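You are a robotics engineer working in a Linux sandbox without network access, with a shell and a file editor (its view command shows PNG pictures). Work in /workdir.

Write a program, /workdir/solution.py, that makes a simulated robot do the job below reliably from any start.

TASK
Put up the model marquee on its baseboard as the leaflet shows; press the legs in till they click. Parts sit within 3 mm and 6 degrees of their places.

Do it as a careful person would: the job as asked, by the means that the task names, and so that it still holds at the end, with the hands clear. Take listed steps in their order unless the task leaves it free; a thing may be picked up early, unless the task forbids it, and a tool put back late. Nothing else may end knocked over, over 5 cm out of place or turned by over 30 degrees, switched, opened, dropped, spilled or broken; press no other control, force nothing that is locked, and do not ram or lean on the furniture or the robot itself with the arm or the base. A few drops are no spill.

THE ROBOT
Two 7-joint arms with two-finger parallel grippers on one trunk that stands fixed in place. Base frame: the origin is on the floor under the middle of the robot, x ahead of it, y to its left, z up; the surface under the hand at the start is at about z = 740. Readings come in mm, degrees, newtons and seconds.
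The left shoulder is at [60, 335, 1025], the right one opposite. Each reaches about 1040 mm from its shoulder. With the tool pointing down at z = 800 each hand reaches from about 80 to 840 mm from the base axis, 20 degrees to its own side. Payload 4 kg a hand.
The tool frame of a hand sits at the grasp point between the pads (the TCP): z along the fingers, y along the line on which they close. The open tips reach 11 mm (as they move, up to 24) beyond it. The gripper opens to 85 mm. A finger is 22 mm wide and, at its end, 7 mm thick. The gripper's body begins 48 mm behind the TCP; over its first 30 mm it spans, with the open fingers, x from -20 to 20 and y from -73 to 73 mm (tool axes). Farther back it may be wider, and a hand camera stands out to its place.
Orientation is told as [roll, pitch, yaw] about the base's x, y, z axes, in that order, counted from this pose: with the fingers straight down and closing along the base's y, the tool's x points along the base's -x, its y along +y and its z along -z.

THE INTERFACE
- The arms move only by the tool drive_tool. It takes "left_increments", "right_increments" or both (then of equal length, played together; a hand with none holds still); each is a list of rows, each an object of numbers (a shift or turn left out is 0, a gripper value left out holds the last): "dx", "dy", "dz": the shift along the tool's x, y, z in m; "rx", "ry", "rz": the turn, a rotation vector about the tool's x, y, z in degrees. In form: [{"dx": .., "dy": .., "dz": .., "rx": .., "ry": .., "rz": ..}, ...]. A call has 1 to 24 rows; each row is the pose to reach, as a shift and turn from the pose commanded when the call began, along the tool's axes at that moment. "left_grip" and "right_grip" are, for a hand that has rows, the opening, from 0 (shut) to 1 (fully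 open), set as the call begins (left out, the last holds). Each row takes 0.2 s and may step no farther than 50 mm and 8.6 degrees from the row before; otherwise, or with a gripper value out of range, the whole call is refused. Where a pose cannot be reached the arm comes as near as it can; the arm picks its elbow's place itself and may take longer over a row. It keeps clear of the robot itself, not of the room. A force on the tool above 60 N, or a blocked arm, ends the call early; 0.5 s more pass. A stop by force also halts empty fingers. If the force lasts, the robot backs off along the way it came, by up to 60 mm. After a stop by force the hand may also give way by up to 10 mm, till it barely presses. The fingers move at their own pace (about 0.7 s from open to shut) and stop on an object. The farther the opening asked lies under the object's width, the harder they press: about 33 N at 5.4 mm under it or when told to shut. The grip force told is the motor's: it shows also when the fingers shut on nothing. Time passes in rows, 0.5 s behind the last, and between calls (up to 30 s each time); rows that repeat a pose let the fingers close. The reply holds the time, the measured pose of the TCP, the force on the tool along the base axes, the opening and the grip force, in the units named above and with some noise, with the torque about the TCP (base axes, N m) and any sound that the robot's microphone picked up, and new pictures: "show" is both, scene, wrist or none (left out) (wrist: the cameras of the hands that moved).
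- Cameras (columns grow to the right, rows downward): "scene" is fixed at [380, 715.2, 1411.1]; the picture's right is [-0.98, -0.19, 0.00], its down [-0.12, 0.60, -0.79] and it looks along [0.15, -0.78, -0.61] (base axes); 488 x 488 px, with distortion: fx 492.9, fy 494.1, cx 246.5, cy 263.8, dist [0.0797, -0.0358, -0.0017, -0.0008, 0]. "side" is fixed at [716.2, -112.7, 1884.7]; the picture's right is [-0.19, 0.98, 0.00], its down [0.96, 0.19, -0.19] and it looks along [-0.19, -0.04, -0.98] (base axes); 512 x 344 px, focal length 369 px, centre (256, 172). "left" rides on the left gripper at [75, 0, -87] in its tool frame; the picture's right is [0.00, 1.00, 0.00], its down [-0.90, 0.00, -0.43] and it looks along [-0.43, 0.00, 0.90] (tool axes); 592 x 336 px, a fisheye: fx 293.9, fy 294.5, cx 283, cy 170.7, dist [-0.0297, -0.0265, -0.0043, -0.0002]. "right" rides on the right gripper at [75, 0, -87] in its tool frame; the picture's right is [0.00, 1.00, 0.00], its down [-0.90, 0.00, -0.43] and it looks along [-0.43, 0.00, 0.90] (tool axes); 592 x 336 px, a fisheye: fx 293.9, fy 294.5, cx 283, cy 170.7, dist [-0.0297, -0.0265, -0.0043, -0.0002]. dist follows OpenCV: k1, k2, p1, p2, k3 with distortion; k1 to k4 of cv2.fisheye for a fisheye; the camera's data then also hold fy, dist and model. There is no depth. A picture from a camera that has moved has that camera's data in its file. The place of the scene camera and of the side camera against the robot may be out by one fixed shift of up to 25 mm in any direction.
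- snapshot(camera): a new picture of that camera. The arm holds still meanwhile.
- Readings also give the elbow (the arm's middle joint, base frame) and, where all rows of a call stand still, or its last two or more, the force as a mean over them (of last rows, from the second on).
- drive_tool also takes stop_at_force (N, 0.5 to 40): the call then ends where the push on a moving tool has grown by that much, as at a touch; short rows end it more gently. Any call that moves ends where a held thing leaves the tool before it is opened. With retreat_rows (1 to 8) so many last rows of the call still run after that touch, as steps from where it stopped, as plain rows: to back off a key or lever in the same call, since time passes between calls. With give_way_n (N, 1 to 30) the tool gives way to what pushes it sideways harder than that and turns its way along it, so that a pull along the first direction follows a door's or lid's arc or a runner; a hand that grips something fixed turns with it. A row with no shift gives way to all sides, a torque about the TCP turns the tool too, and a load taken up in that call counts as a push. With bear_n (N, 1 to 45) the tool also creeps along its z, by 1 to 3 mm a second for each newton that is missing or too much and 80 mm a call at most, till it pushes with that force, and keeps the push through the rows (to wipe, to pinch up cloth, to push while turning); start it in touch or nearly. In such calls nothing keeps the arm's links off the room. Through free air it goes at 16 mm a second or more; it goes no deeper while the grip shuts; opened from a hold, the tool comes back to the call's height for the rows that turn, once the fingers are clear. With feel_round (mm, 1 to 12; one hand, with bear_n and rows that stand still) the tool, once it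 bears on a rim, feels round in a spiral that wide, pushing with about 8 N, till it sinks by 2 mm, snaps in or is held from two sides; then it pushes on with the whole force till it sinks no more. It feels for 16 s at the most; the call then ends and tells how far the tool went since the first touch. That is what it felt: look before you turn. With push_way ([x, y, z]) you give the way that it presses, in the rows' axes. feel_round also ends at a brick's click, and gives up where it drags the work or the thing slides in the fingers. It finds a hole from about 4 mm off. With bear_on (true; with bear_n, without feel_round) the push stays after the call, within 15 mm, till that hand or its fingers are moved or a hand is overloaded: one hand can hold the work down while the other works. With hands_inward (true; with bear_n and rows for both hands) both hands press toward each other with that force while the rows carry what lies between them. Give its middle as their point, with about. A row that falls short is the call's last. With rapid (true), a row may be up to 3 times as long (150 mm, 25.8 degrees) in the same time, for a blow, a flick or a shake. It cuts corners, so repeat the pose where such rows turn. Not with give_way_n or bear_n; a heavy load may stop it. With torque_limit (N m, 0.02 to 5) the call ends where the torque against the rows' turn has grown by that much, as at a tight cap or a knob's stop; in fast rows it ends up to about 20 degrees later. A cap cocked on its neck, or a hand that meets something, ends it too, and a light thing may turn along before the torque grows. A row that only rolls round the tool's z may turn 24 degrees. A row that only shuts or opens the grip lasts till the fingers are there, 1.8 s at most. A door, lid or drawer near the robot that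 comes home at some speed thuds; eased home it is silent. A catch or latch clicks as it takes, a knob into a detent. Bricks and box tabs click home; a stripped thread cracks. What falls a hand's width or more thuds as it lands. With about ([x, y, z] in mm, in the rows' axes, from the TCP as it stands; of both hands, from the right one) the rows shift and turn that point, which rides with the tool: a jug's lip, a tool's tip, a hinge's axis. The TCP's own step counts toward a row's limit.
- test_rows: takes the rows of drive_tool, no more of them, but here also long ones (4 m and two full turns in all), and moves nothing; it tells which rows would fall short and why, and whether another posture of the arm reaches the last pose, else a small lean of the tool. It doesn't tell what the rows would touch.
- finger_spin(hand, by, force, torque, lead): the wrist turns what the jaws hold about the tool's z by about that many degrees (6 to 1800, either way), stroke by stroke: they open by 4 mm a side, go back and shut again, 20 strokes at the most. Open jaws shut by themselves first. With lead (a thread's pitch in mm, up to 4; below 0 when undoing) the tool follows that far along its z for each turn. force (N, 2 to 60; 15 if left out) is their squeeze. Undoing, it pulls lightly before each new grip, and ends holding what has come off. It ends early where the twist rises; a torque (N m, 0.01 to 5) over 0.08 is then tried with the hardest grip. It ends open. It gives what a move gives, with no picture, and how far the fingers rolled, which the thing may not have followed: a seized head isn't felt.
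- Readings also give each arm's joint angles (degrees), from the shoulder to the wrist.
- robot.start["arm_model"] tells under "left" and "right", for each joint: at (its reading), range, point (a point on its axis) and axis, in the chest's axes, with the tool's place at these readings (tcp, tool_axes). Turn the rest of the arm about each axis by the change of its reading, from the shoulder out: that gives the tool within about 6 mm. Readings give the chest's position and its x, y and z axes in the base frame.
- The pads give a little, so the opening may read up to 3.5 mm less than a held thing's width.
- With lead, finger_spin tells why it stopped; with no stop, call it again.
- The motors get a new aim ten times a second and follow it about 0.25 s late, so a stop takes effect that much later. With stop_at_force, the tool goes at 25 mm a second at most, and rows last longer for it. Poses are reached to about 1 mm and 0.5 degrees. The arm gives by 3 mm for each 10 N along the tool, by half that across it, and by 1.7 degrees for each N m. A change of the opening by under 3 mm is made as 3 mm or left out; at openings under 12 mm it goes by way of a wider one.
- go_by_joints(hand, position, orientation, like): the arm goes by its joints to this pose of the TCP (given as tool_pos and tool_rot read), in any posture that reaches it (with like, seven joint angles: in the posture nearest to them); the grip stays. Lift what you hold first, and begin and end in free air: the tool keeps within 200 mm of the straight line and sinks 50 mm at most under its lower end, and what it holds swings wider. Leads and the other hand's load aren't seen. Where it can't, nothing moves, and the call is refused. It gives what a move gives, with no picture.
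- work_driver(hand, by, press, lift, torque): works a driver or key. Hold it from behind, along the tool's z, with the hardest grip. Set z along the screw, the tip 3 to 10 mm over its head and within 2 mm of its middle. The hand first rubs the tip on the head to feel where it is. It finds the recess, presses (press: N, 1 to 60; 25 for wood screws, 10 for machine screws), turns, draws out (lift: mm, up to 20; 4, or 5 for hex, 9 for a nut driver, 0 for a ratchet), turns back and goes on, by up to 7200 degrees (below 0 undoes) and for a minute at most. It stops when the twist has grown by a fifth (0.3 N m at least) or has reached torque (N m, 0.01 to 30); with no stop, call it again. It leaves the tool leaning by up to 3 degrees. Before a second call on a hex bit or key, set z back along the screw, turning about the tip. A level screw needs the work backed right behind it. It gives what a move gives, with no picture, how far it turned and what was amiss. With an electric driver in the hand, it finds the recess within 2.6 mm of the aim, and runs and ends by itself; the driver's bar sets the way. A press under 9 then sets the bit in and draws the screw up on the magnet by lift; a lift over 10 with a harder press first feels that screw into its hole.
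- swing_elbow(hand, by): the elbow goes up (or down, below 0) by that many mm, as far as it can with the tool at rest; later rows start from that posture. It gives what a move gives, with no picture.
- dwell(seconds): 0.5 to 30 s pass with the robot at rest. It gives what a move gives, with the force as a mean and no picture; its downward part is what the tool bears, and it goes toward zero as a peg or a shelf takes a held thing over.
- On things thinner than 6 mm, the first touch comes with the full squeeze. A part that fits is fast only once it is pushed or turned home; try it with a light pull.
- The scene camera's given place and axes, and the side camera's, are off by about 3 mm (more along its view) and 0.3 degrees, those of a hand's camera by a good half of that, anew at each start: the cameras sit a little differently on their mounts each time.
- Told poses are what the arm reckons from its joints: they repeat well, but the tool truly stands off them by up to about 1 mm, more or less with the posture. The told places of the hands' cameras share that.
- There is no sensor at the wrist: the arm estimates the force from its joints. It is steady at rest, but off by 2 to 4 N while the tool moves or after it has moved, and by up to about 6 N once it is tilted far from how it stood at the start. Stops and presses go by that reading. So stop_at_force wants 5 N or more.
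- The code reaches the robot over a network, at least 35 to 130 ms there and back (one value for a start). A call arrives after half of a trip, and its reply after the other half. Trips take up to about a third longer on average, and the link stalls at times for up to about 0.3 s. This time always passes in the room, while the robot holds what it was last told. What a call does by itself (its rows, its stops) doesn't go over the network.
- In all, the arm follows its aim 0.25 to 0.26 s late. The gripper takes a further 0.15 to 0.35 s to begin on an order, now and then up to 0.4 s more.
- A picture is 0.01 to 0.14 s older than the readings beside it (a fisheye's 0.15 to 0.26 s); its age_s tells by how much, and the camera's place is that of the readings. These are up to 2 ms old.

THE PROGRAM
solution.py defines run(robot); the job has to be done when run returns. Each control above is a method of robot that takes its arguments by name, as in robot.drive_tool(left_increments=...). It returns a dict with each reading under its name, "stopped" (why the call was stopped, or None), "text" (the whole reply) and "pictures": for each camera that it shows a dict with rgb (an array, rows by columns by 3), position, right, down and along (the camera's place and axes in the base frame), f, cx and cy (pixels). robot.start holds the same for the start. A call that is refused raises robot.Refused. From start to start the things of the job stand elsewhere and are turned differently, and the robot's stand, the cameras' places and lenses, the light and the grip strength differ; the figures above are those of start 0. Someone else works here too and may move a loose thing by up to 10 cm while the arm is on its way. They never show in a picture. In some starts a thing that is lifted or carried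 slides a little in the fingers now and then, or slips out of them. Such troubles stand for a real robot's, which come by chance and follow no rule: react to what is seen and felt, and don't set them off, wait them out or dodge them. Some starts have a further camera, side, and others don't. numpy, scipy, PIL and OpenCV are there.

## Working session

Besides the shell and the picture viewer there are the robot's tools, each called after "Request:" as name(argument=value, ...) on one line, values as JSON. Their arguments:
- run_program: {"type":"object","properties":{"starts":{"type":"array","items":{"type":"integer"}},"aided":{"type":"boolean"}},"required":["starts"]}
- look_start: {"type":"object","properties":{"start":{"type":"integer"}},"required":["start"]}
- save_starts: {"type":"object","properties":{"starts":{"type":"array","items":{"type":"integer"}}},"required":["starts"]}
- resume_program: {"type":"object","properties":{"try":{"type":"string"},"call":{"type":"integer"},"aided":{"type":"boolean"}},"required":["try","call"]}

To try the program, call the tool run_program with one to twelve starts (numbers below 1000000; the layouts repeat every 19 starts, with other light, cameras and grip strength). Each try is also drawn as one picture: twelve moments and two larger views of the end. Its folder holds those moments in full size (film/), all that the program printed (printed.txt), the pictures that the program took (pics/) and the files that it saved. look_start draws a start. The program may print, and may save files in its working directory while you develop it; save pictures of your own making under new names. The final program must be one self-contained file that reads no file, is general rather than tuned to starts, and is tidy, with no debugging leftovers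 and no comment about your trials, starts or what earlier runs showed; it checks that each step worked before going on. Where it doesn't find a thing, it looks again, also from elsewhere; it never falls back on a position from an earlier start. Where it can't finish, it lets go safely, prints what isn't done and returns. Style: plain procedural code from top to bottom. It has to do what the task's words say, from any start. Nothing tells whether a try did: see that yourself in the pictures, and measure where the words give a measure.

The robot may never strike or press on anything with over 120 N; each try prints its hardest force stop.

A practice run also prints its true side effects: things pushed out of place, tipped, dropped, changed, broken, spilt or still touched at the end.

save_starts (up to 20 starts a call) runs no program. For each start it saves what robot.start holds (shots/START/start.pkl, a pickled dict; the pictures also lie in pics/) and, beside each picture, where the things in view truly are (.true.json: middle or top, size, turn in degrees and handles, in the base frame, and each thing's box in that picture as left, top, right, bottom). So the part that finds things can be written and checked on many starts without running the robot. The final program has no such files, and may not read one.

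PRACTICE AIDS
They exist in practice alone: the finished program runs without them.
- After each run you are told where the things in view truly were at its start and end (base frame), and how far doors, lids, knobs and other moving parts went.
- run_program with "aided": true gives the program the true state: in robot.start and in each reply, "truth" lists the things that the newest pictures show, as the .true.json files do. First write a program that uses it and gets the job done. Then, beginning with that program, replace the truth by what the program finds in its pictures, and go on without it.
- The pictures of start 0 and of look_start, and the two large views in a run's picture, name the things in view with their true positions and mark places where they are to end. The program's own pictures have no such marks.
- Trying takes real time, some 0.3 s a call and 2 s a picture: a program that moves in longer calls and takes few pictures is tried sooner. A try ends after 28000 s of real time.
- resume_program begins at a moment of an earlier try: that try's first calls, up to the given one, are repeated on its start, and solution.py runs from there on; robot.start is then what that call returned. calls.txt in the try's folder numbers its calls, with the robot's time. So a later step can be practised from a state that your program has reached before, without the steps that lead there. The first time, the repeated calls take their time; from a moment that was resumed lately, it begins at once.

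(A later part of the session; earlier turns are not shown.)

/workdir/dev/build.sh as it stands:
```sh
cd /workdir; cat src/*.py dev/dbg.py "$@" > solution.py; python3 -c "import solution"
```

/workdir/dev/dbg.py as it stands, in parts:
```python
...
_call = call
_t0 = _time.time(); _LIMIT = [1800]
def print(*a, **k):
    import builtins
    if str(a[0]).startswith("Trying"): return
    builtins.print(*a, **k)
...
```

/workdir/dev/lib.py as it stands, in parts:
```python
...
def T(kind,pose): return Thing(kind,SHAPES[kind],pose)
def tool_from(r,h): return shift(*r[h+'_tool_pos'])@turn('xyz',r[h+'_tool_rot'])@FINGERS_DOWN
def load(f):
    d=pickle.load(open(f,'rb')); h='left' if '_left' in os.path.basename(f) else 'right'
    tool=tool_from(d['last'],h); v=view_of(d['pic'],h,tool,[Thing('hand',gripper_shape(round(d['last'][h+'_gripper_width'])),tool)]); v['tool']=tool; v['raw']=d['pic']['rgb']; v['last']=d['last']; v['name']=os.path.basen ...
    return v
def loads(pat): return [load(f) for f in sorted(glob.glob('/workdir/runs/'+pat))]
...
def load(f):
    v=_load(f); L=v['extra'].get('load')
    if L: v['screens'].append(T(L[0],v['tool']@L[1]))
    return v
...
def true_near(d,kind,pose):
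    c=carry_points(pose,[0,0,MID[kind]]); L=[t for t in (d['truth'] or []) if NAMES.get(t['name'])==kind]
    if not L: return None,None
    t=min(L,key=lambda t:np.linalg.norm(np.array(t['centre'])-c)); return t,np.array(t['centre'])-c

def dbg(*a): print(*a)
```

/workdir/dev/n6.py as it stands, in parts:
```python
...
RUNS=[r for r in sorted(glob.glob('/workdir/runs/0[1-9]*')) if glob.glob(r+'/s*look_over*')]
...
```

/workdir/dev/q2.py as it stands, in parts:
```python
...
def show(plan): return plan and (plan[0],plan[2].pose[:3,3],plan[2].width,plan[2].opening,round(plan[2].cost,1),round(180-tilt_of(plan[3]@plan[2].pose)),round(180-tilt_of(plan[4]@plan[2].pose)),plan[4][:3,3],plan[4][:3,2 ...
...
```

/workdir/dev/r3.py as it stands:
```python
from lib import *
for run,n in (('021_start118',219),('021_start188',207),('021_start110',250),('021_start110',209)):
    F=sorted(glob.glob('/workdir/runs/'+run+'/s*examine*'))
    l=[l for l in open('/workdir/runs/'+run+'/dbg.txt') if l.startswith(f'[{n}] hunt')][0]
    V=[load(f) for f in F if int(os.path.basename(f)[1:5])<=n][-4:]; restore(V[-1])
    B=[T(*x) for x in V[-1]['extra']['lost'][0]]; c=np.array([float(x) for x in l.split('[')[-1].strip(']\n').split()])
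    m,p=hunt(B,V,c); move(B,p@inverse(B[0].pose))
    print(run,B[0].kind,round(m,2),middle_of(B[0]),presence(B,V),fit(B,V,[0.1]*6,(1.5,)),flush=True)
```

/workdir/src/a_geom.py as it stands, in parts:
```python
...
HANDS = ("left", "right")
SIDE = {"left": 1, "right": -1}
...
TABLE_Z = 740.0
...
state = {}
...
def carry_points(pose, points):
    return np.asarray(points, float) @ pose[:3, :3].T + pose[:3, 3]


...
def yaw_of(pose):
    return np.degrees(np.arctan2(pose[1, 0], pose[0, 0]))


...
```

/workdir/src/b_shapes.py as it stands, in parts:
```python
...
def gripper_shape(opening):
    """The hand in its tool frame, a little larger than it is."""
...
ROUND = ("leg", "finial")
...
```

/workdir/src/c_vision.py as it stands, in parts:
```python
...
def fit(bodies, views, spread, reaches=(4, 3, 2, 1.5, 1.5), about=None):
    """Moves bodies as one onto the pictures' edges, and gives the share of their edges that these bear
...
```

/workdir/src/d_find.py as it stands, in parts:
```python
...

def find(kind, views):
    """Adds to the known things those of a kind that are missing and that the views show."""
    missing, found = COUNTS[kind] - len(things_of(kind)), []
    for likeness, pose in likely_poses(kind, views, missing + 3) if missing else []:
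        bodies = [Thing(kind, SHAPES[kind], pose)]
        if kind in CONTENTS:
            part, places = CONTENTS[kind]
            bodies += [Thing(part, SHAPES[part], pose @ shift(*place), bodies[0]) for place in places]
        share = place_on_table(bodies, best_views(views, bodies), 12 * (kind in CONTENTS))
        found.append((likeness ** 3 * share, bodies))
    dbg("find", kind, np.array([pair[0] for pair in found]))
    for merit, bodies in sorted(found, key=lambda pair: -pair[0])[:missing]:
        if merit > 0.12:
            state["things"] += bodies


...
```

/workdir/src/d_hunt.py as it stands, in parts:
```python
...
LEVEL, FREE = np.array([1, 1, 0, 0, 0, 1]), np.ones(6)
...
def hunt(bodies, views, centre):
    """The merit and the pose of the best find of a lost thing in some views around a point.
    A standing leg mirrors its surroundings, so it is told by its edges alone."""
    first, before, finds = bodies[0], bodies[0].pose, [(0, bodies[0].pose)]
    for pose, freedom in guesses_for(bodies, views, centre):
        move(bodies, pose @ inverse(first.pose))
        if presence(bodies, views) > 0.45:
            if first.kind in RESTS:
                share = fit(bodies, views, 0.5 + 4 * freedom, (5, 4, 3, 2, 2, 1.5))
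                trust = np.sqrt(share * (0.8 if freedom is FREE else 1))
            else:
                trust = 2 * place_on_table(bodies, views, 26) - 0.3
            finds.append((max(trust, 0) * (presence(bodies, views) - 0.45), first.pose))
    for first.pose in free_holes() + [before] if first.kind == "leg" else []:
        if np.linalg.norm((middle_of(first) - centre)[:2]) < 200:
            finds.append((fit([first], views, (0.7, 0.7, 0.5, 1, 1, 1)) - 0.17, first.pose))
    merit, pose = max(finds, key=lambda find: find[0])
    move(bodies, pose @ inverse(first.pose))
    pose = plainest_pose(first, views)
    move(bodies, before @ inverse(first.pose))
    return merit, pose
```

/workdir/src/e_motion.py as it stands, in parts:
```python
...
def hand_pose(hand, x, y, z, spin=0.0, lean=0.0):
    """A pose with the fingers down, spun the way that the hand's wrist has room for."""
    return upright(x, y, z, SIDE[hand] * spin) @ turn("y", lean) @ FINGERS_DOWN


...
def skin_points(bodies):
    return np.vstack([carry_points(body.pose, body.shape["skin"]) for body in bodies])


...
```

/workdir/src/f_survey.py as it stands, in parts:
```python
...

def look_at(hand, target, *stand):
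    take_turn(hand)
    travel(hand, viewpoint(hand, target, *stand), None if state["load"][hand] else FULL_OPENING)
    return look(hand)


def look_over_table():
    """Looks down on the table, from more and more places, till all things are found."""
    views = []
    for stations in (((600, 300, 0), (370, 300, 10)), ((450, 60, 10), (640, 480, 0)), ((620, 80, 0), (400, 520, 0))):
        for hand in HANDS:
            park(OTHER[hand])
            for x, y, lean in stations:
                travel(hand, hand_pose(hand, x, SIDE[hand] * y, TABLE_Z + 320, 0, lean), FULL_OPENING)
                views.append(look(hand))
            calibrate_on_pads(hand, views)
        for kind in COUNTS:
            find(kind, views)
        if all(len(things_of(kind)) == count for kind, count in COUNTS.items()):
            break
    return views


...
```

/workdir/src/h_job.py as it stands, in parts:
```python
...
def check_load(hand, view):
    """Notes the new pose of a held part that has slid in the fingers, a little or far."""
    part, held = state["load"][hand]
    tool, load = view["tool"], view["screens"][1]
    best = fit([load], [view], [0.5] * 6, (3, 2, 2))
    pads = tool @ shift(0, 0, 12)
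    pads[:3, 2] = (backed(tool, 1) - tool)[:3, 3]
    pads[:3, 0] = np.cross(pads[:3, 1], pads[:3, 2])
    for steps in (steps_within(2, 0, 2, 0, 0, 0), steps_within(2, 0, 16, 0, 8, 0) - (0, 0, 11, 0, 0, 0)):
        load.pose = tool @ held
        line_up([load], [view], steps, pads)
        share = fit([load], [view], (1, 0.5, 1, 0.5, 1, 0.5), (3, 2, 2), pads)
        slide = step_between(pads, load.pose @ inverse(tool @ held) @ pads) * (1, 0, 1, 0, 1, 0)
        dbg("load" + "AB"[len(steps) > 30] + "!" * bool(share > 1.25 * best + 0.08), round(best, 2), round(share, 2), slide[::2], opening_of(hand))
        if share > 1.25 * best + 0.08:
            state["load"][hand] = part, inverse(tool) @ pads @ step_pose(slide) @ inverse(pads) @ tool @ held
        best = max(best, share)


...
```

```bash
cd /workdir/dev; cat > r5.py <<'EOF'
from lib import *
import re
rows=[]
for run in sorted(glob.glob('/workdir/runs/0[12]*')):
    if not os.path.exists(run+'/dbg.txt'): continue
    L=open(run+'/dbg.txt').read().split('\n')
    for a,b in zip(L,L[1:]):
        if ' loadA' in a and ' loadB' in b:
            n=int(a.split()[0][1:-1]); f=glob.glob(run+f'/s{n:04d}_*')
            if not f: continue
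            d=pickle.load(open(f[0],'rb')); h='left' if '_left' in os.path.basename(f[0]) else 'right'
            if not d['load']: continue
            kind,held=d['load']; pose=tool_from(d['last'],h)@held
            t,e=true_near(d,kind,pose)
            A=[float(x) for x in re.findall(r'-?\d+\.?\d*',a.split(']',1)[1])]; B=[float(x) for x in re.findall(r'-?\d+\.?\d*',b.split(']',1)[1])]
            rows.append((run[-12:],n,kind,A[0],A[1],B[1],np.array(A[2:5]),np.array(B[2:5]),e,'!' in a,'!' in b))
pickle.dump(rows,open('/workdir/tmp/loads.pk','wb'))
print(len(rows))
for r in rows:
    e=r[8]
    big=e is not None and 2.5<np.linalg.norm(e)<40
    if big or r[9] or r[10] or r[5]>1.2*r[3]+0.05: print(*r[:9],'A!'*r[9],'B!'*r[10])
EOF
OMP_NUM_THREADS=1 python3 r5.py
```

```text
475
/012_start38 140 leg 0.18 0.27 0.43 [ 2.3  -2.15 -0.26] [ 2.38 -6.98 -0.21] [ 99.16 -38.49 -17.21]  B!
/012_start38 200 truss 0.23 0.37 0.58 [-0.89 -3.55 -1.23] [-0.23 -6.83 -0.59] [-0.13  0.49 -7.84]  B!
/012_start38 277 rail 0.51 0.77 0.76 [-0.51 -2.77  0.21] [-0.54 -2.59  0.49] [-1.14  0.91 -3.82] A! 
/012_start38 312 rail 0.4 0.44 0.43 [ 0.7  -2.21  0.17] [ 0.36 -4.62  2.14] [-0.75 -5.34 -3.44]  
/012_start38 316 rail 0.4 0.46 0.44 [ 0.67 -2.26  0.27] [ 0.06 -4.23  2.47] [-1.26 -5.01 -3.6 ]  
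/012_start38 318 rail 0.4 0.44 0.42 [ 0.7  -2.22  0.16] [ 0.36 -4.66  2.1 ] [-0.89 -5.09 -3.13]  
/012_start38 322 rail 0.41 0.47 0.45 [ 0.66 -2.24  0.28] [ 0.05 -4.2   2.45] [-0.92 -4.61 -3.6 ]  
/012_start38 324 rail 0.41 0.45 0.44 [ 0.68 -2.22  0.18] [ 0.06 -4.22  2.43] [-1.48 -4.59 -3.73]  
/012_start39 76 leg 0.31 0.32 0.36 [ 1.15 -1.69 -0.24] [ 0.99 -2.77  2.71] [1.81 0.48 2.69]  
/012_start39 136 leg 0.4 0.43 0.44 [ 1.81 -1.59 -0.43] [ 1.8  -1.66 -0.52] [ 1.24 -2.21 -0.8 ]  
/012_start39 268 rail 0.45 0.46 0.57 [-2.4  -0.84  0.35] [ 2.52  3.34 -2.34] [ 0.58 -5.37 -0.16]  
/012_start39 272 rail 0.49 0.48 0.62 [-2.13  0.11  0.11] [ 2.51  3.38 -2.18] [-0.04 -5.25 -0.52]  
/012_start39 274 rail 0.47 0.47 0.6 [-2.15 -0.7   0.4 ] [ 2.28  3.53 -2.94] [ 0.66 -5.55  0.08]  
/012_start39 278 rail 0.51 0.48 0.59 [-2.22  0.06  0.07] [ 2.82  3.21 -1.37] [ 0.64 -5.85 -0.49]  
/012_start39 280 rail 0.48 0.47 0.6 [-2.27 -0.7   0.42] [ 2.56  3.35 -2.19] [ 0.14 -6.05 -0.49]  
/012_start39 284 rail 0.49 0.49 0.64 [-2.24 -0.65  0.38] [ 2.56  3.39 -2.21] [ 0.74 -5.35 -0.49]  
/012_start39 286 rail 0.46 0.47 0.61 [-2.21 -0.74  0.43] [ 2.32  3.58 -3.01] [-0.06 -5.25 -0.39]  
/012_start39 290 rail 0.52 0.51 0.61 [-0.79  0.84 -0.34] [ 2.84  3.16 -1.35] [ 1.04 -5.75 -0.39]  
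/012_start39 292 rail 0.49 0.44 0.56 [-1.24 -1.45  0.64] [ 2.75  3.26 -1.39] [ 0.7  -5.67 -0.89]  
/012_start39 296 rail 0.49 0.48 0.62 [-2.3  -0.66  0.43] [ 2.86  3.13 -1.21] [ 0.39 -5.58 -0.49]  
/012_start39 298 rail 0.48 0.46 0.63 [-2.22 -0.7   0.38] [ 2.53  3.39 -2.21] [ 0.49 -5.25 -0.16]  
/012_start39 415 finial 0.39 0.39 0.4 [-0.14  0.17  0.1 ] [-1.89  1.07 -1.13] [0.45 1.97 1.8 ]  
/012_start39 478 bay 0.46 0.46 0.46 [ 0.38  0.72 -0.12] [ 0.38  0.72 -0.12] [ 1.08 -2.26  0.34]  
/012_start39 503 bay 0.66 0.66 0.66 [-0.8   0.75  0.17] [-0.8   0.75  0.17] [ 1.46 -2.18  1.72]  
/012_start41 433 bay 0.53 0.55 0.55 [-1.03 -0.59  0.11] [-1.03 -0.59  0.11] [-0.71 -4.05 -1.03]  
/012_start42 202 truss 0.52 0.6 0.61 [ 1.05 -0.92  0.42] [ 1.08 -0.96  0.71] [ 1.24  0.31 -2.23]  
/012_start43 198 truss 0.36 0.51 0.53 [ 1.99 -1.97 -1.37] [ 2.09 -2.04 -1.53] [ 2.5  -0.21 -3.3 ]  
/012_start43 281 rail 0.5 0.76 0.75 [-0.45 -2.81  0.13] [-0.41 -3.11 -0.27] [ 0.17 -0.49 -3.77] A! 
/012_start43 496 rail 0.7 0.72 0.75 [-0.01 -1.45  1.64] [-0.07 -1.3   1.95] [-0.48 -1.72 -3.1 ]  
/012_start43 519 truss 0.51 0.53 0.57 [-0.15 -1.12  0.71] [ 0.26 -1.78  2.63] [-0.6  -1.55 -2.07]  
/015_start50 571 finial 0.33 0.43 0.55 [-0.32  1.66  0.19] [-1.22  2.97  8.08] [0.62 2.02 0.41]  
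/015_start50 598 finial 0.23 0.29 0.41 [ 2.47 -0.77 -0.92] [-1.21  2.02 -7.25] [-0.48  0.34  1.03]  
/015_start50 649 finial 0.31 0.42 0.49 [-0.32  1.72  0.32] [-2.04  4.26  7.41] [0.32 1.88 1.35]  
/015_start50 676 finial 0.26 0.32 0.41 [ 2.47 -0.79 -0.83] [ 0.    0.99 -6.02] [-0.21  1.04  0.66]  
/015_start51 393 finial 0.37 0.41 0.53 [-0.21  1.41 -0.2 ] [-1.31  3.32 -1.69] [-0.53  1.47 -0.26]  
/015_start52 336 finial 0.11 0.31 0.43 [-0.16 -1.91  0.19] [-1.45 -0.49 -7.85] [ 0.76 -1.07 -0.32] A! 
021_start103 261 finial 0.21 0.33 0.47 [-0.29 -1.02  0.54] [ 1.98 -6.01 -8.07] [ 0.77  1.11 -0.07]  
021_start110 150 truss 0.41 0.5 0.54 [-0.61 -3.16 -0.54] [-0.3  -3.74 -0.63] [-1.07 -1.04 -4.  ]  
021_start110 154 truss 0.24 0.33 0.46 [ 0.03 -2.44 -0.7 ] [-0.01 -7.25 -0.12] [-1.1  -0.44 -8.1 ]  
021_start110 156 truss 0.29 0.39 0.55 [ 0.13 -2.63 -0.58] [-0.01 -7.19 -0.13] [-0.77 -0.74 -8.2 ]  
021_start110 160 truss 0.24 0.33 0.47 [-0.08 -2.31 -0.85] [-0.02 -7.25 -0.13] [-0.8  -0.24 -8.4 ]  
021_start110 162 truss 0.3 0.39 0.54 [ 0.22 -2.78 -0.37] [-0.02 -7.2  -0.12] [-0.37 -1.14 -8.  ]  
021_start110 167 truss 0.26 0.34 0.48 [ 0.09 -2.58 -0.51] [-0.06 -7.2  -0.05] [-0.22 -0.98 -8.3 ]  
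021_start110 169 truss 0.3 0.39 0.58 [ 0.21 -2.93 -0.15] [-0.05 -7.17  0.04] [-0.28 -0.34 -8.3 ]  B!
021_start110 276 rail 0.51 0.76 0.75 [-0.71 -2.9   0.29] [-0.84 -3.08 -0.26] [-0.29 -1.92 -3.05] A! 
021_start110 335 finial 0.19 0.38 0.46 [ 1.89 -1.33  0.28] [ 2.08 -0.93  5.62] [ 0.17  0.08 -0.28] A! 
021_start118 251 finial 0.08 0.32 0.35 [-2.23  1.13  0.24] [ 1.05 -6.16 -8.12] [2.64 1.84 0.33] A! 
021_start118 265 finial 0.15 0.46 0.46 [-1.29 -1.92 -0.31] [-2.05 -0.58 -2.23] [ 2.74  0.88 -0.4 ] A! 
021_start124 57 leg 0.35 0.48 0.47 [-0.89 -2.04 -0.24] [  0.95 -11.06   2.3 ] [ 1.19 -1.58 -1.54]  
021_start142 183 rail 0.52 0.67 0.68 [ 0.51 -0.95  0.98] [ 0.29 -0.26  1.71] [ 0.88 -1.43 -2.16]  
021_start142 247 finial 0.35 0.41 0.48 [-0.37  1.28 -0.08] [-1.88  4.02 -1.75] [ 0.54 -0.33 -0.77]  
021_start142 282 bay 0.17 0.63 0.76 [ 0.08 -5.49  0.39] [ 0.09 -5.83  0.27] [ 0.15  0.15 -5.55] A! 
021_start188 215 rail 0.49 0.75 0.76 [ 0.5  -2.86  0.67] [ 0.52 -3.    0.53] [ 0.2   0.28 -4.  ] A! 
021_start190 57 leg 0.27 0.28 0.38 [ 0.35 -1.09 -0.04] [  2.2  -10.16   3.47] [ 0.51 -0.03  0.61]  
021_start190 134 truss 0.21 0.28 0.59 [-1.31 -2.46 -0.75] [  0.12 -11.02   2.62] [  0.58   0.49 -11.88]  B!
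021_start190 212 rail 0.43 0.55 0.6 [-0.59 -1.56  1.28] [-0.08 -1.35  2.26] [-0.42 -0.5  -3.74]  
021_start196 231 finial 0.32 0.48 0.49 [-0.04  2.13 -0.45] [-0.21  2.38 -1.56] [-0.07  0.02  0.05] A! 
/021_start53 297 bay 0.53 0.58 0.58 [ 0.13 -2.91 -0.3 ] [ 0.1  -3.05 -0.49] [ 0.52 -0.58 -2.49]  
```

```bash
cd /workdir/dev; cat > r6.py <<'EOF'
import pickle,numpy as np
np.set_printoptions(precision=1,suppress=True)
rows=pickle.load(open('/workdir/tmp/loads.pk','rb'))
for kind in ('truss','rail','bay'):
    R=[r for r in rows if r[2]==kind]
    quiet=[r for r in R if r[8] is not None and np.linalg.norm(r[8])<2.2]
    print(kind,len(R),len(quiet))
    for r in sorted(quiet,key=lambda r:-(max(r[4],r[5])-r[3]))[:6]: print('  ',*r[:9])
EOF
python3 r6.py
```

```text
truss 79 62
   021_start167 136 truss 0.49 0.57 0.58 [-0.9 -0.7  0.1] [-0.9 -0.8  0.8] [-1.   0.3 -1.3]
   021_start142 133 truss 0.51 0.58 0.58 [-1.1  0.2  0.2] [-1.1  0.2  0.2] [-1.  -1.  -1.1]
   /012_start39 185 truss 0.65 0.68 0.68 [ 0.5 -0.8  0.7] [ 0.5 -0.8  0.7] [ 0.4  0.6 -1.4]
   021_start124 160 truss 0.57 0.6 0.58 [-0.8  0.  -0.1] [-0.4 -0.4  1.2] [-1.2 -1.1 -1. ]
   021_start196 133 truss 0.63 0.65 0.66 [ 0.3  0.8 -0.1] [ 0.3  0.8 -0.3] [ 0.5  0.2 -0.4]
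   021_start111 135 truss 0.47 0.48 0.49 [-0.2 -0.6 -0.2] [-0.5 -0.4 -0. ] [-0.2 -0.1 -1.8]
rail 97 72
   /021_start53 186 rail 0.52 0.62 0.63 [-0.2 -0.7  0.8] [-0.1 -0.3  1.6] [ 0.5 -0.7 -1.4]
   /012_start39 311 rail 0.69 0.78 0.78 [ 0.4 -0.7  0.6] [ 0.4 -0.4  1. ] [ 1.3  1.2 -0.6]
   /012_start47 294 rail 0.68 0.65 0.77 [-0.2 -1.   0.9] [-0.1 -0.5  2.3] [ 0.6 -0.1 -0.3]
   /012_start47 322 rail 0.55 0.64 0.64 [ 0.5  1.2 -0.1] [ 0.5  1.2 -0.1] [0.7 0.6 0.5]
   021_start167 200 rail 0.7 0.77 0.77 [ 1.  -0.   0.2] [ 1.  -0.   0.2] [ 0.9 -0.3 -1.1]
   /021_start49 216 rail 0.7 0.75 0.77 [ 0.4 -0.5  0.2] [ 0.4 -0.4  0.4] [-0.2  1.1 -1.7]
bay 44 38
   021_start190 298 bay 0.57 0.58 0.59 [ 0.2 -1.2 -0.1] [ 0.4 -1.3  0.1] [-0.8  0.9 -1.2]
   021_start118 300 bay 0.55 0.57 0.57 [ 0.7 -1.6  0.2] [ 0.5 -1.6 -0. ] [ 1.3 -0.1 -0.5]
   /012_start38 436 bay 0.69 0.7 0.7 [ 0.1 -0.8  0. ] [ 0.1 -0.8  0. ] [-1.1  1.8  0.2]
   /012_start39 437 bay 0.69 0.7 0.7 [ 0.1 -0.6  0. ] [ 0.1 -0.6  0. ] [1.3 0.6 0.8]
   /012_start46 373 bay 0.71 0.72 0.72 [ 0.1 -0.8  0.1] [ 0.1 -0.8  0.1] [-0.  -0.  -0.6]
   /012_start47 768 bay 0.66 0.67 0.67 [-0.1 -0.8 -0. ] [-0.1 -0.8 -0. ] [0.7 0.4 0.6]
```

```bash
cd /workdir; cat dev/ed.py; python3 - <<'EOF'
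import re
def sub(f,a,b):
    s=open(f).read(); assert s.count(a)==1,(f,a); open(f,'w').write(s.replace(a,b))
sub('src/h_job.py','''    """Notes the new pose of a held part that has slid in the fingers, a little or far."""
    part, held = state["load"][hand]
    tool, load = view["tool"], view["screens"][1]
''','''    """Notes the new pose of a held part that has slid in the fingers, a little or far.
    The round parts glint, so it takes clearer signs for them."""
    part, held = state["load"][hand]
    tool, load, caution = view["tool"], view["screens"][1], 1.25 if part.kind in ROUND else 1
''')
sub('src/h_job.py','bool(share > 1.25 * best + 0.08)','bool(share > caution * best + 0.08)')
sub('src/h_job.py','        if share > 1.25 * best + 0.08:','        if share > caution * best + 0.08:')
sub('src/d_hunt.py','''    A standing leg mirrors its surroundings, so it is told by its edges alone."""''','''    A standing leg mirrors its surroundings, so it is told by its edges alone.
    A rail has nearly the colour of the racks, so clear edges count more for it."""''')
sub('src/d_hunt.py','''                share = fit(bodies, views, 0.5 + 4 * freedom, (5, 4, 3, 2, 2, 1.5))
                trust = np.sqrt(share * (0.8 if freedom is FREE else 1))
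''','''                share = fit(bodies, views, 0.5 + 4 * freedom, (5, 4, 3, 2, 2, 1.5)) * (0.8 if freedom is FREE else 1)
                trust = max(np.sqrt(share), 8 * share ** 2 * (first.kind == "rail"))
''')
EOF
cd dev; OMP_NUM_THREADS=1 python3 r3.py; export OMP_NUM_THREADS=1; (timeout 560 python3 n6.py 0 0 > ../tmp/a.txt 2>&1 &  timeout 560 python3 n6.py 1 0 > ../tmp/b.txt 2>&1; wait); cat ../tmp/a.txt ../tmp/b.txt
```

```text
def sub(f,a,b):
    f='/workdir/src/'+f; s=open(f).read(); assert s.count(a)==1,(f,a,s.count(a)); open(f,'w').write(s.replace(a,b))
def between(f,a,b,new):
    f='/workdir/src/'+f; s=open(f).read(); i=s.index(a); j=s.index(b,i) if b else len(s); open(f,'w').write(s[:i]+new+s[j:])
021_start118 rail rack 0.25 [ 468.74 -167.3   748.71] 0.98735386 0.38301354907365054
021_start188 rail 0.38 [401.53 -59.69 760.57] 0.5907168 0.5855352661898983
021_start110 rail 0.48 [388.99 -29.05 761.38] 0.6829458 0.5116793694313825
021_start110 truss 0.14 [573.04  80.08 895.94] 0.6763122 0.4106115470271377
board 22 true [0.36 0.37 0.46] false [0. 0. 0.]
bay 22 true [0.38 0.41 0.56] false [0.   0.03 0.04]
leaflet 22 true [0.13 0.34 0.44] false [0.16 0.22 0.23]
rail rack 22 true [0.27 0.27 0.38] false [0.04 0.06 0.07]
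truss rack 22 true [0.28 0.29 0.36] false [0.02 0.04 0.04]
leg rack 22 true [0.21 0.25 0.35] false [0.02 0.04 0.04]
finial 22 true [0.12 0.17 0.31] false [0.05 0.12 0.14]
board 22 true [0.39 0.41 0.5 ] false [0. 0. 0.]
bay 22 true [0.34 0.36 0.54] false [0.   0.   0.03]
leaflet 22 true [0.32 0.34 0.42] false [0.15 0.19 0.21]
rail rack 22 true [0.27 0.27 0.44] false [0.04 0.07 0.07]
truss rack 22 true [0.25 0.26 0.34] false [0.02 0.03 0.03]
leg rack 22 true [0.22 0.3  0.38] false [0.03 0.04 0.04]
finial 22 true [0.17 0.21 0.33] false [0.05 0.06 0.06]
```

```bash
cd /workdir/dev; cat n5.py | head -60; cat > r7.py <<'EOF'
from n6 import *
import lib
for run in RUNS[int(sys.argv[1])::2]:
    s=int(run.split('start')[1])
    L=[l.strip() for l in open(run+'/dbg.txt') if ' find finial' in l or ' find leaflet' in l]
    print(run[-12:],L)
EOF
python3 r7.py 0 | cut -c1-230; python3 r7.py 1 | cut -c1-230
```

```text
from n3 import *
import lib
LOG={}
lib.dbg=lambda *a: LOG.__setitem__(a[1],a[2])
def judge(s,V,strict):
    state['things']=[]; out=[]
    for kind in COUNTS: find(kind,V)
    tr=truth(s)
    for kind in COUNTS:
        m=np.sort(LOG[kind])[::-1]; n=len(things_of(kind))
        if kind=='leaflet':
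            if strict and not n: out.append(('MISS',kind,m))
            if strict and n: M[kind].append((m[n-1],m[n] if len(m)>n else 0))
            continue
        P=[p[:2,3] for p in tr[kind]]; bad=False
        for t in things_of(kind):
            e=min(np.linalg.norm(t.pose[:2,3]-p) for p in P)
            if e>8: out.append(('FALSE',kind,round(e),m)); bad=True
        for p in tr[kind]:
            if all(np.linalg.norm(t.pose[:2,3]-p[:2,3])>8 for t in things_of(kind)):
                pts=carry_points(p,np.vstack([q for c,q in LOOKS[kind]]))
                vis=np.any([in_picture(v,project(v,pts))&(sample(cover_of(v,v['screens']),project(v,pts)[None])[0]<0.5) for v in V],axis=0).mean()
                if vis>0.9 or strict: out.append(('MISS',kind,p[:2,3],m))
                bad=True
        if n and not bad: M[kind].append((m[n-1],m[n] if len(m)>n else 0))
    return out
M=collections.defaultdict(list)
def report():
    for k,a in M.items(): a=np.array(a); print(k,len(a),'true',np.percentile(a[:,0],[0,5,50]),'false',np.percentile(a[:,1],[50,95,100]))
if __name__=='__main__':
    for s in STARTS[int(sys.argv[1])::2]:
        o=judge(s,start_views(s),False)
        if o: print(s,o,flush=True)
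    report()
/010_start11 []
/010_start21 []
/010_start23 []
/010_start25 []
/011_start30 []
/011_start32 []
/011_start34 []
/011_start36 []
/012_start38 []
/012_start40 []
/012_start42 []
/012_start44 []
/012_start46 []
/015_start48 []
/015_start50 []
/015_start52 []
021_start103 ['[12] find leaflet [0.1  0.03 0.05 0.05]', '[12] find finial [0.33 0.32 0.39 0.03 0.   0.04]', '[27] find leaflet [0.47 0.1  0.09 0.05]', '[27] find finial []']
021_start111 ['[12] find leaflet [0.37 0.11 0.11 0.06]', '[12] find finial [0.47 0.38 0.37 0.05 0.03 0.03]']
021_start124 ['[12] find leaflet [0.4  0.17 0.09 0.1 ]', '[12] find finial [0.45 0.38 0.38 0.03 0.03 0.02]']
021_start167 ['[12] find leaflet [0.39 0.12 0.13 0.08]', '[12] find finial [0.5  0.41 0.3  0.03 0.03 0.05]']
021_start190 ['[12] find leaflet [0.44 0.12 0.13 0.06]', '[12] find finial [0.34 0.36 0.31 0.03 0.03 0.02]']
/021_start49 ['[12] find leaflet [0.46 0.15 0.15 0.06]', '[12] find finial [0.42 0.43 0.37 0.09 0.05 0.04]']
/010_start19 []
/010_start22 []
/010_start24 []
/010_start27 []
/011_start31 []
/011_start33 []
/011_start35 []
/011_start37 []
/012_start39 []
/012_start41 []
/012_start43 []
/012_start45 []
/012_start47 []
/015_start49 []
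/015_start51 []
/015_start53 []
021_start110 ['[12] find leaflet [0.4  0.15 0.15 0.1 ]', '[12] find finial [0.41 0.32 0.35 0.04 0.02 0.04]']
021_start118 ['[12] find leaflet [0.47 0.15 0.17 0.07]', '[12] find finial [0.35 0.28 0.29 0.06 0.03 0.19]']
021_start142 ['[12] find leaflet [0.42 0.16 0.1  0.14]', '[12] find finial [0.47 0.35 0.4  0.07 0.08 0.02]']
021_start188 ['[12] find leaflet [0.36 0.17 0.18 0.08]', '[12] find finial [0.48 0.41 0.48 0.05 0.06 0.03]']
021_start196 ['[12] find leaflet [0.5  0.17 0.12 0.11]', '[12] find finial [0.5  0.37 0.38 0.03 0.02 0.  ]']
/021_start53 ['[12] find leaflet [0.41 0.12 0.12 0.07]', '[12] find finial [0.32 0.43 0.42 0.03 0.   0.03]']
```

```bash
cd /workdir/dev; python3 - <<'EOF'
from ed import *
sub('d_find.py','''def find(kind, views):
    """Adds to the known things those of a kind that are missing and that the views show."""''','''def find(kind, views, least):
    """Adds to the known things those of a kind that are missing and that the views show with some least merit."""''')
sub('d_find.py','if merit > 0.12:','if merit > least:')
sub('f_survey.py','''def look_at(hand''','''SURVEYS = (  # the least merit of a find, and the x, y and lean of the places that each hand looks from
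    (0.24, ((600, 300, 0), (370, 300, 10))),
    (0.2, ((450, 60, 10), (640, 480, 0))),
    (0.12, ((620, 80, 0), (400, 520, 0))),
)


def look_at(hand''')
sub('f_survey.py','''    for stations in (((600, 300, 0), (370, 300, 10)), ((450, 60, 10), (640, 480, 0)), ((620, 80, 0), (400, 520, 0))):''','''    for least, stations in SURVEYS:''')
sub('f_survey.py','find(kind, views)','find(kind, views, least)')
EOF
sed -i 's/find(kind,V)$/find(kind,V,0.12)/' n5.py
cat > r8.py <<'EOF'
from lib import *
# clearance of the survey stations from the leaflet, per layout
seen=set()
for run in sorted(glob.glob('/workdir/runs/0*'))[::-1]:
    s=int(run.split('start')[1])%19
    F=sorted(glob.glob(run+'/s*grip*'))
    if s in seen or not F: continue
    d=pickle.load(open(F[0],'rb'))
    L=[b['pose'] for b in d.get('world',[]) if b['kind']=='leaflet']
    if not L: continue
    seen.add(s); leaf=T('leaflet',L[0]); tree=KDTree(skin_points([leaf]))
    c=[round(min(tree.query(carry_points(hand_pose(h,x,SIDE[h]*y,TABLE_Z+320,0,lean),gripper_shape(85)['skin']))[0].min() for h in HANDS)) for _,S in SURVEYS for x,y,lean in S]
    print(s,L[0][:2,3],round(yaw_of(L[0])),c)
EOF
python3 r8.py
```

```text
15 [719.87 -25.54] -95 [230, 421, 361, 267, 222, 464]
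11 [ 721.86 -151.4 ] -89 [250, 438, 363, 227, 228, 438]
6 [723.98 -66.53] -82 [241, 430, 349, 292, 207, 490]
0 [ 838.67 -120.59] -96 [330, 519, 471, 309, 332, 522]
17 [ 773.27 -274.83] -79 [286, 477, 375, 282, 239, 493]
9 [ 797.64 -228.84] -84 [316, 506, 412, 298, 275, 508]
10 [787.34 -58.78] -87 [307, 498, 417, 326, 277, 529]
4 [ 821.74 -118.92] -86 [343, 533, 440, 330, 305, 540]
16 [775.46 -42.14] -100 [260, 448, 405, 275, 261, 482]
8 [867.56 -68.18] -88 [379, 567, 491, 376, 352, 584]
14 [749.57  78.94] -89 [269, 457, 391, 272, 253, 477]
13 [ 679.27 -227.85] -85 [213, 403, 315, 190, 178, 400]
12 [ 795.53 -134.44] -95 [294, 483, 435, 270, 295, 483]
7 [747.03 -64.36] -94 [258, 446, 388, 267, 249, 471]
5 [735.42  19.17] -83 [235, 425, 371, 271, 230, 470]
3 [817.79 -51.29] -91 [326, 515, 450, 335, 313, 541]
2 [720.78 -34.61] -90 [246, 436, 366, 281, 230, 476]
1 [ 859.76 -203.07] -90 [368, 556, 487, 333, 350, 543]
18 [737.26  11.29] -89 [259, 450, 380, 303, 243, 497]
```

```bash
cd /workdir; sed -i 's/_LIMIT = \[1800\]/_LIMIT = [3600]/' dev/dbg.py; bash dev/build.sh; df -h . | tail -1
```

```text
/dev/vda        252G  9.1G   73G  12% /
```

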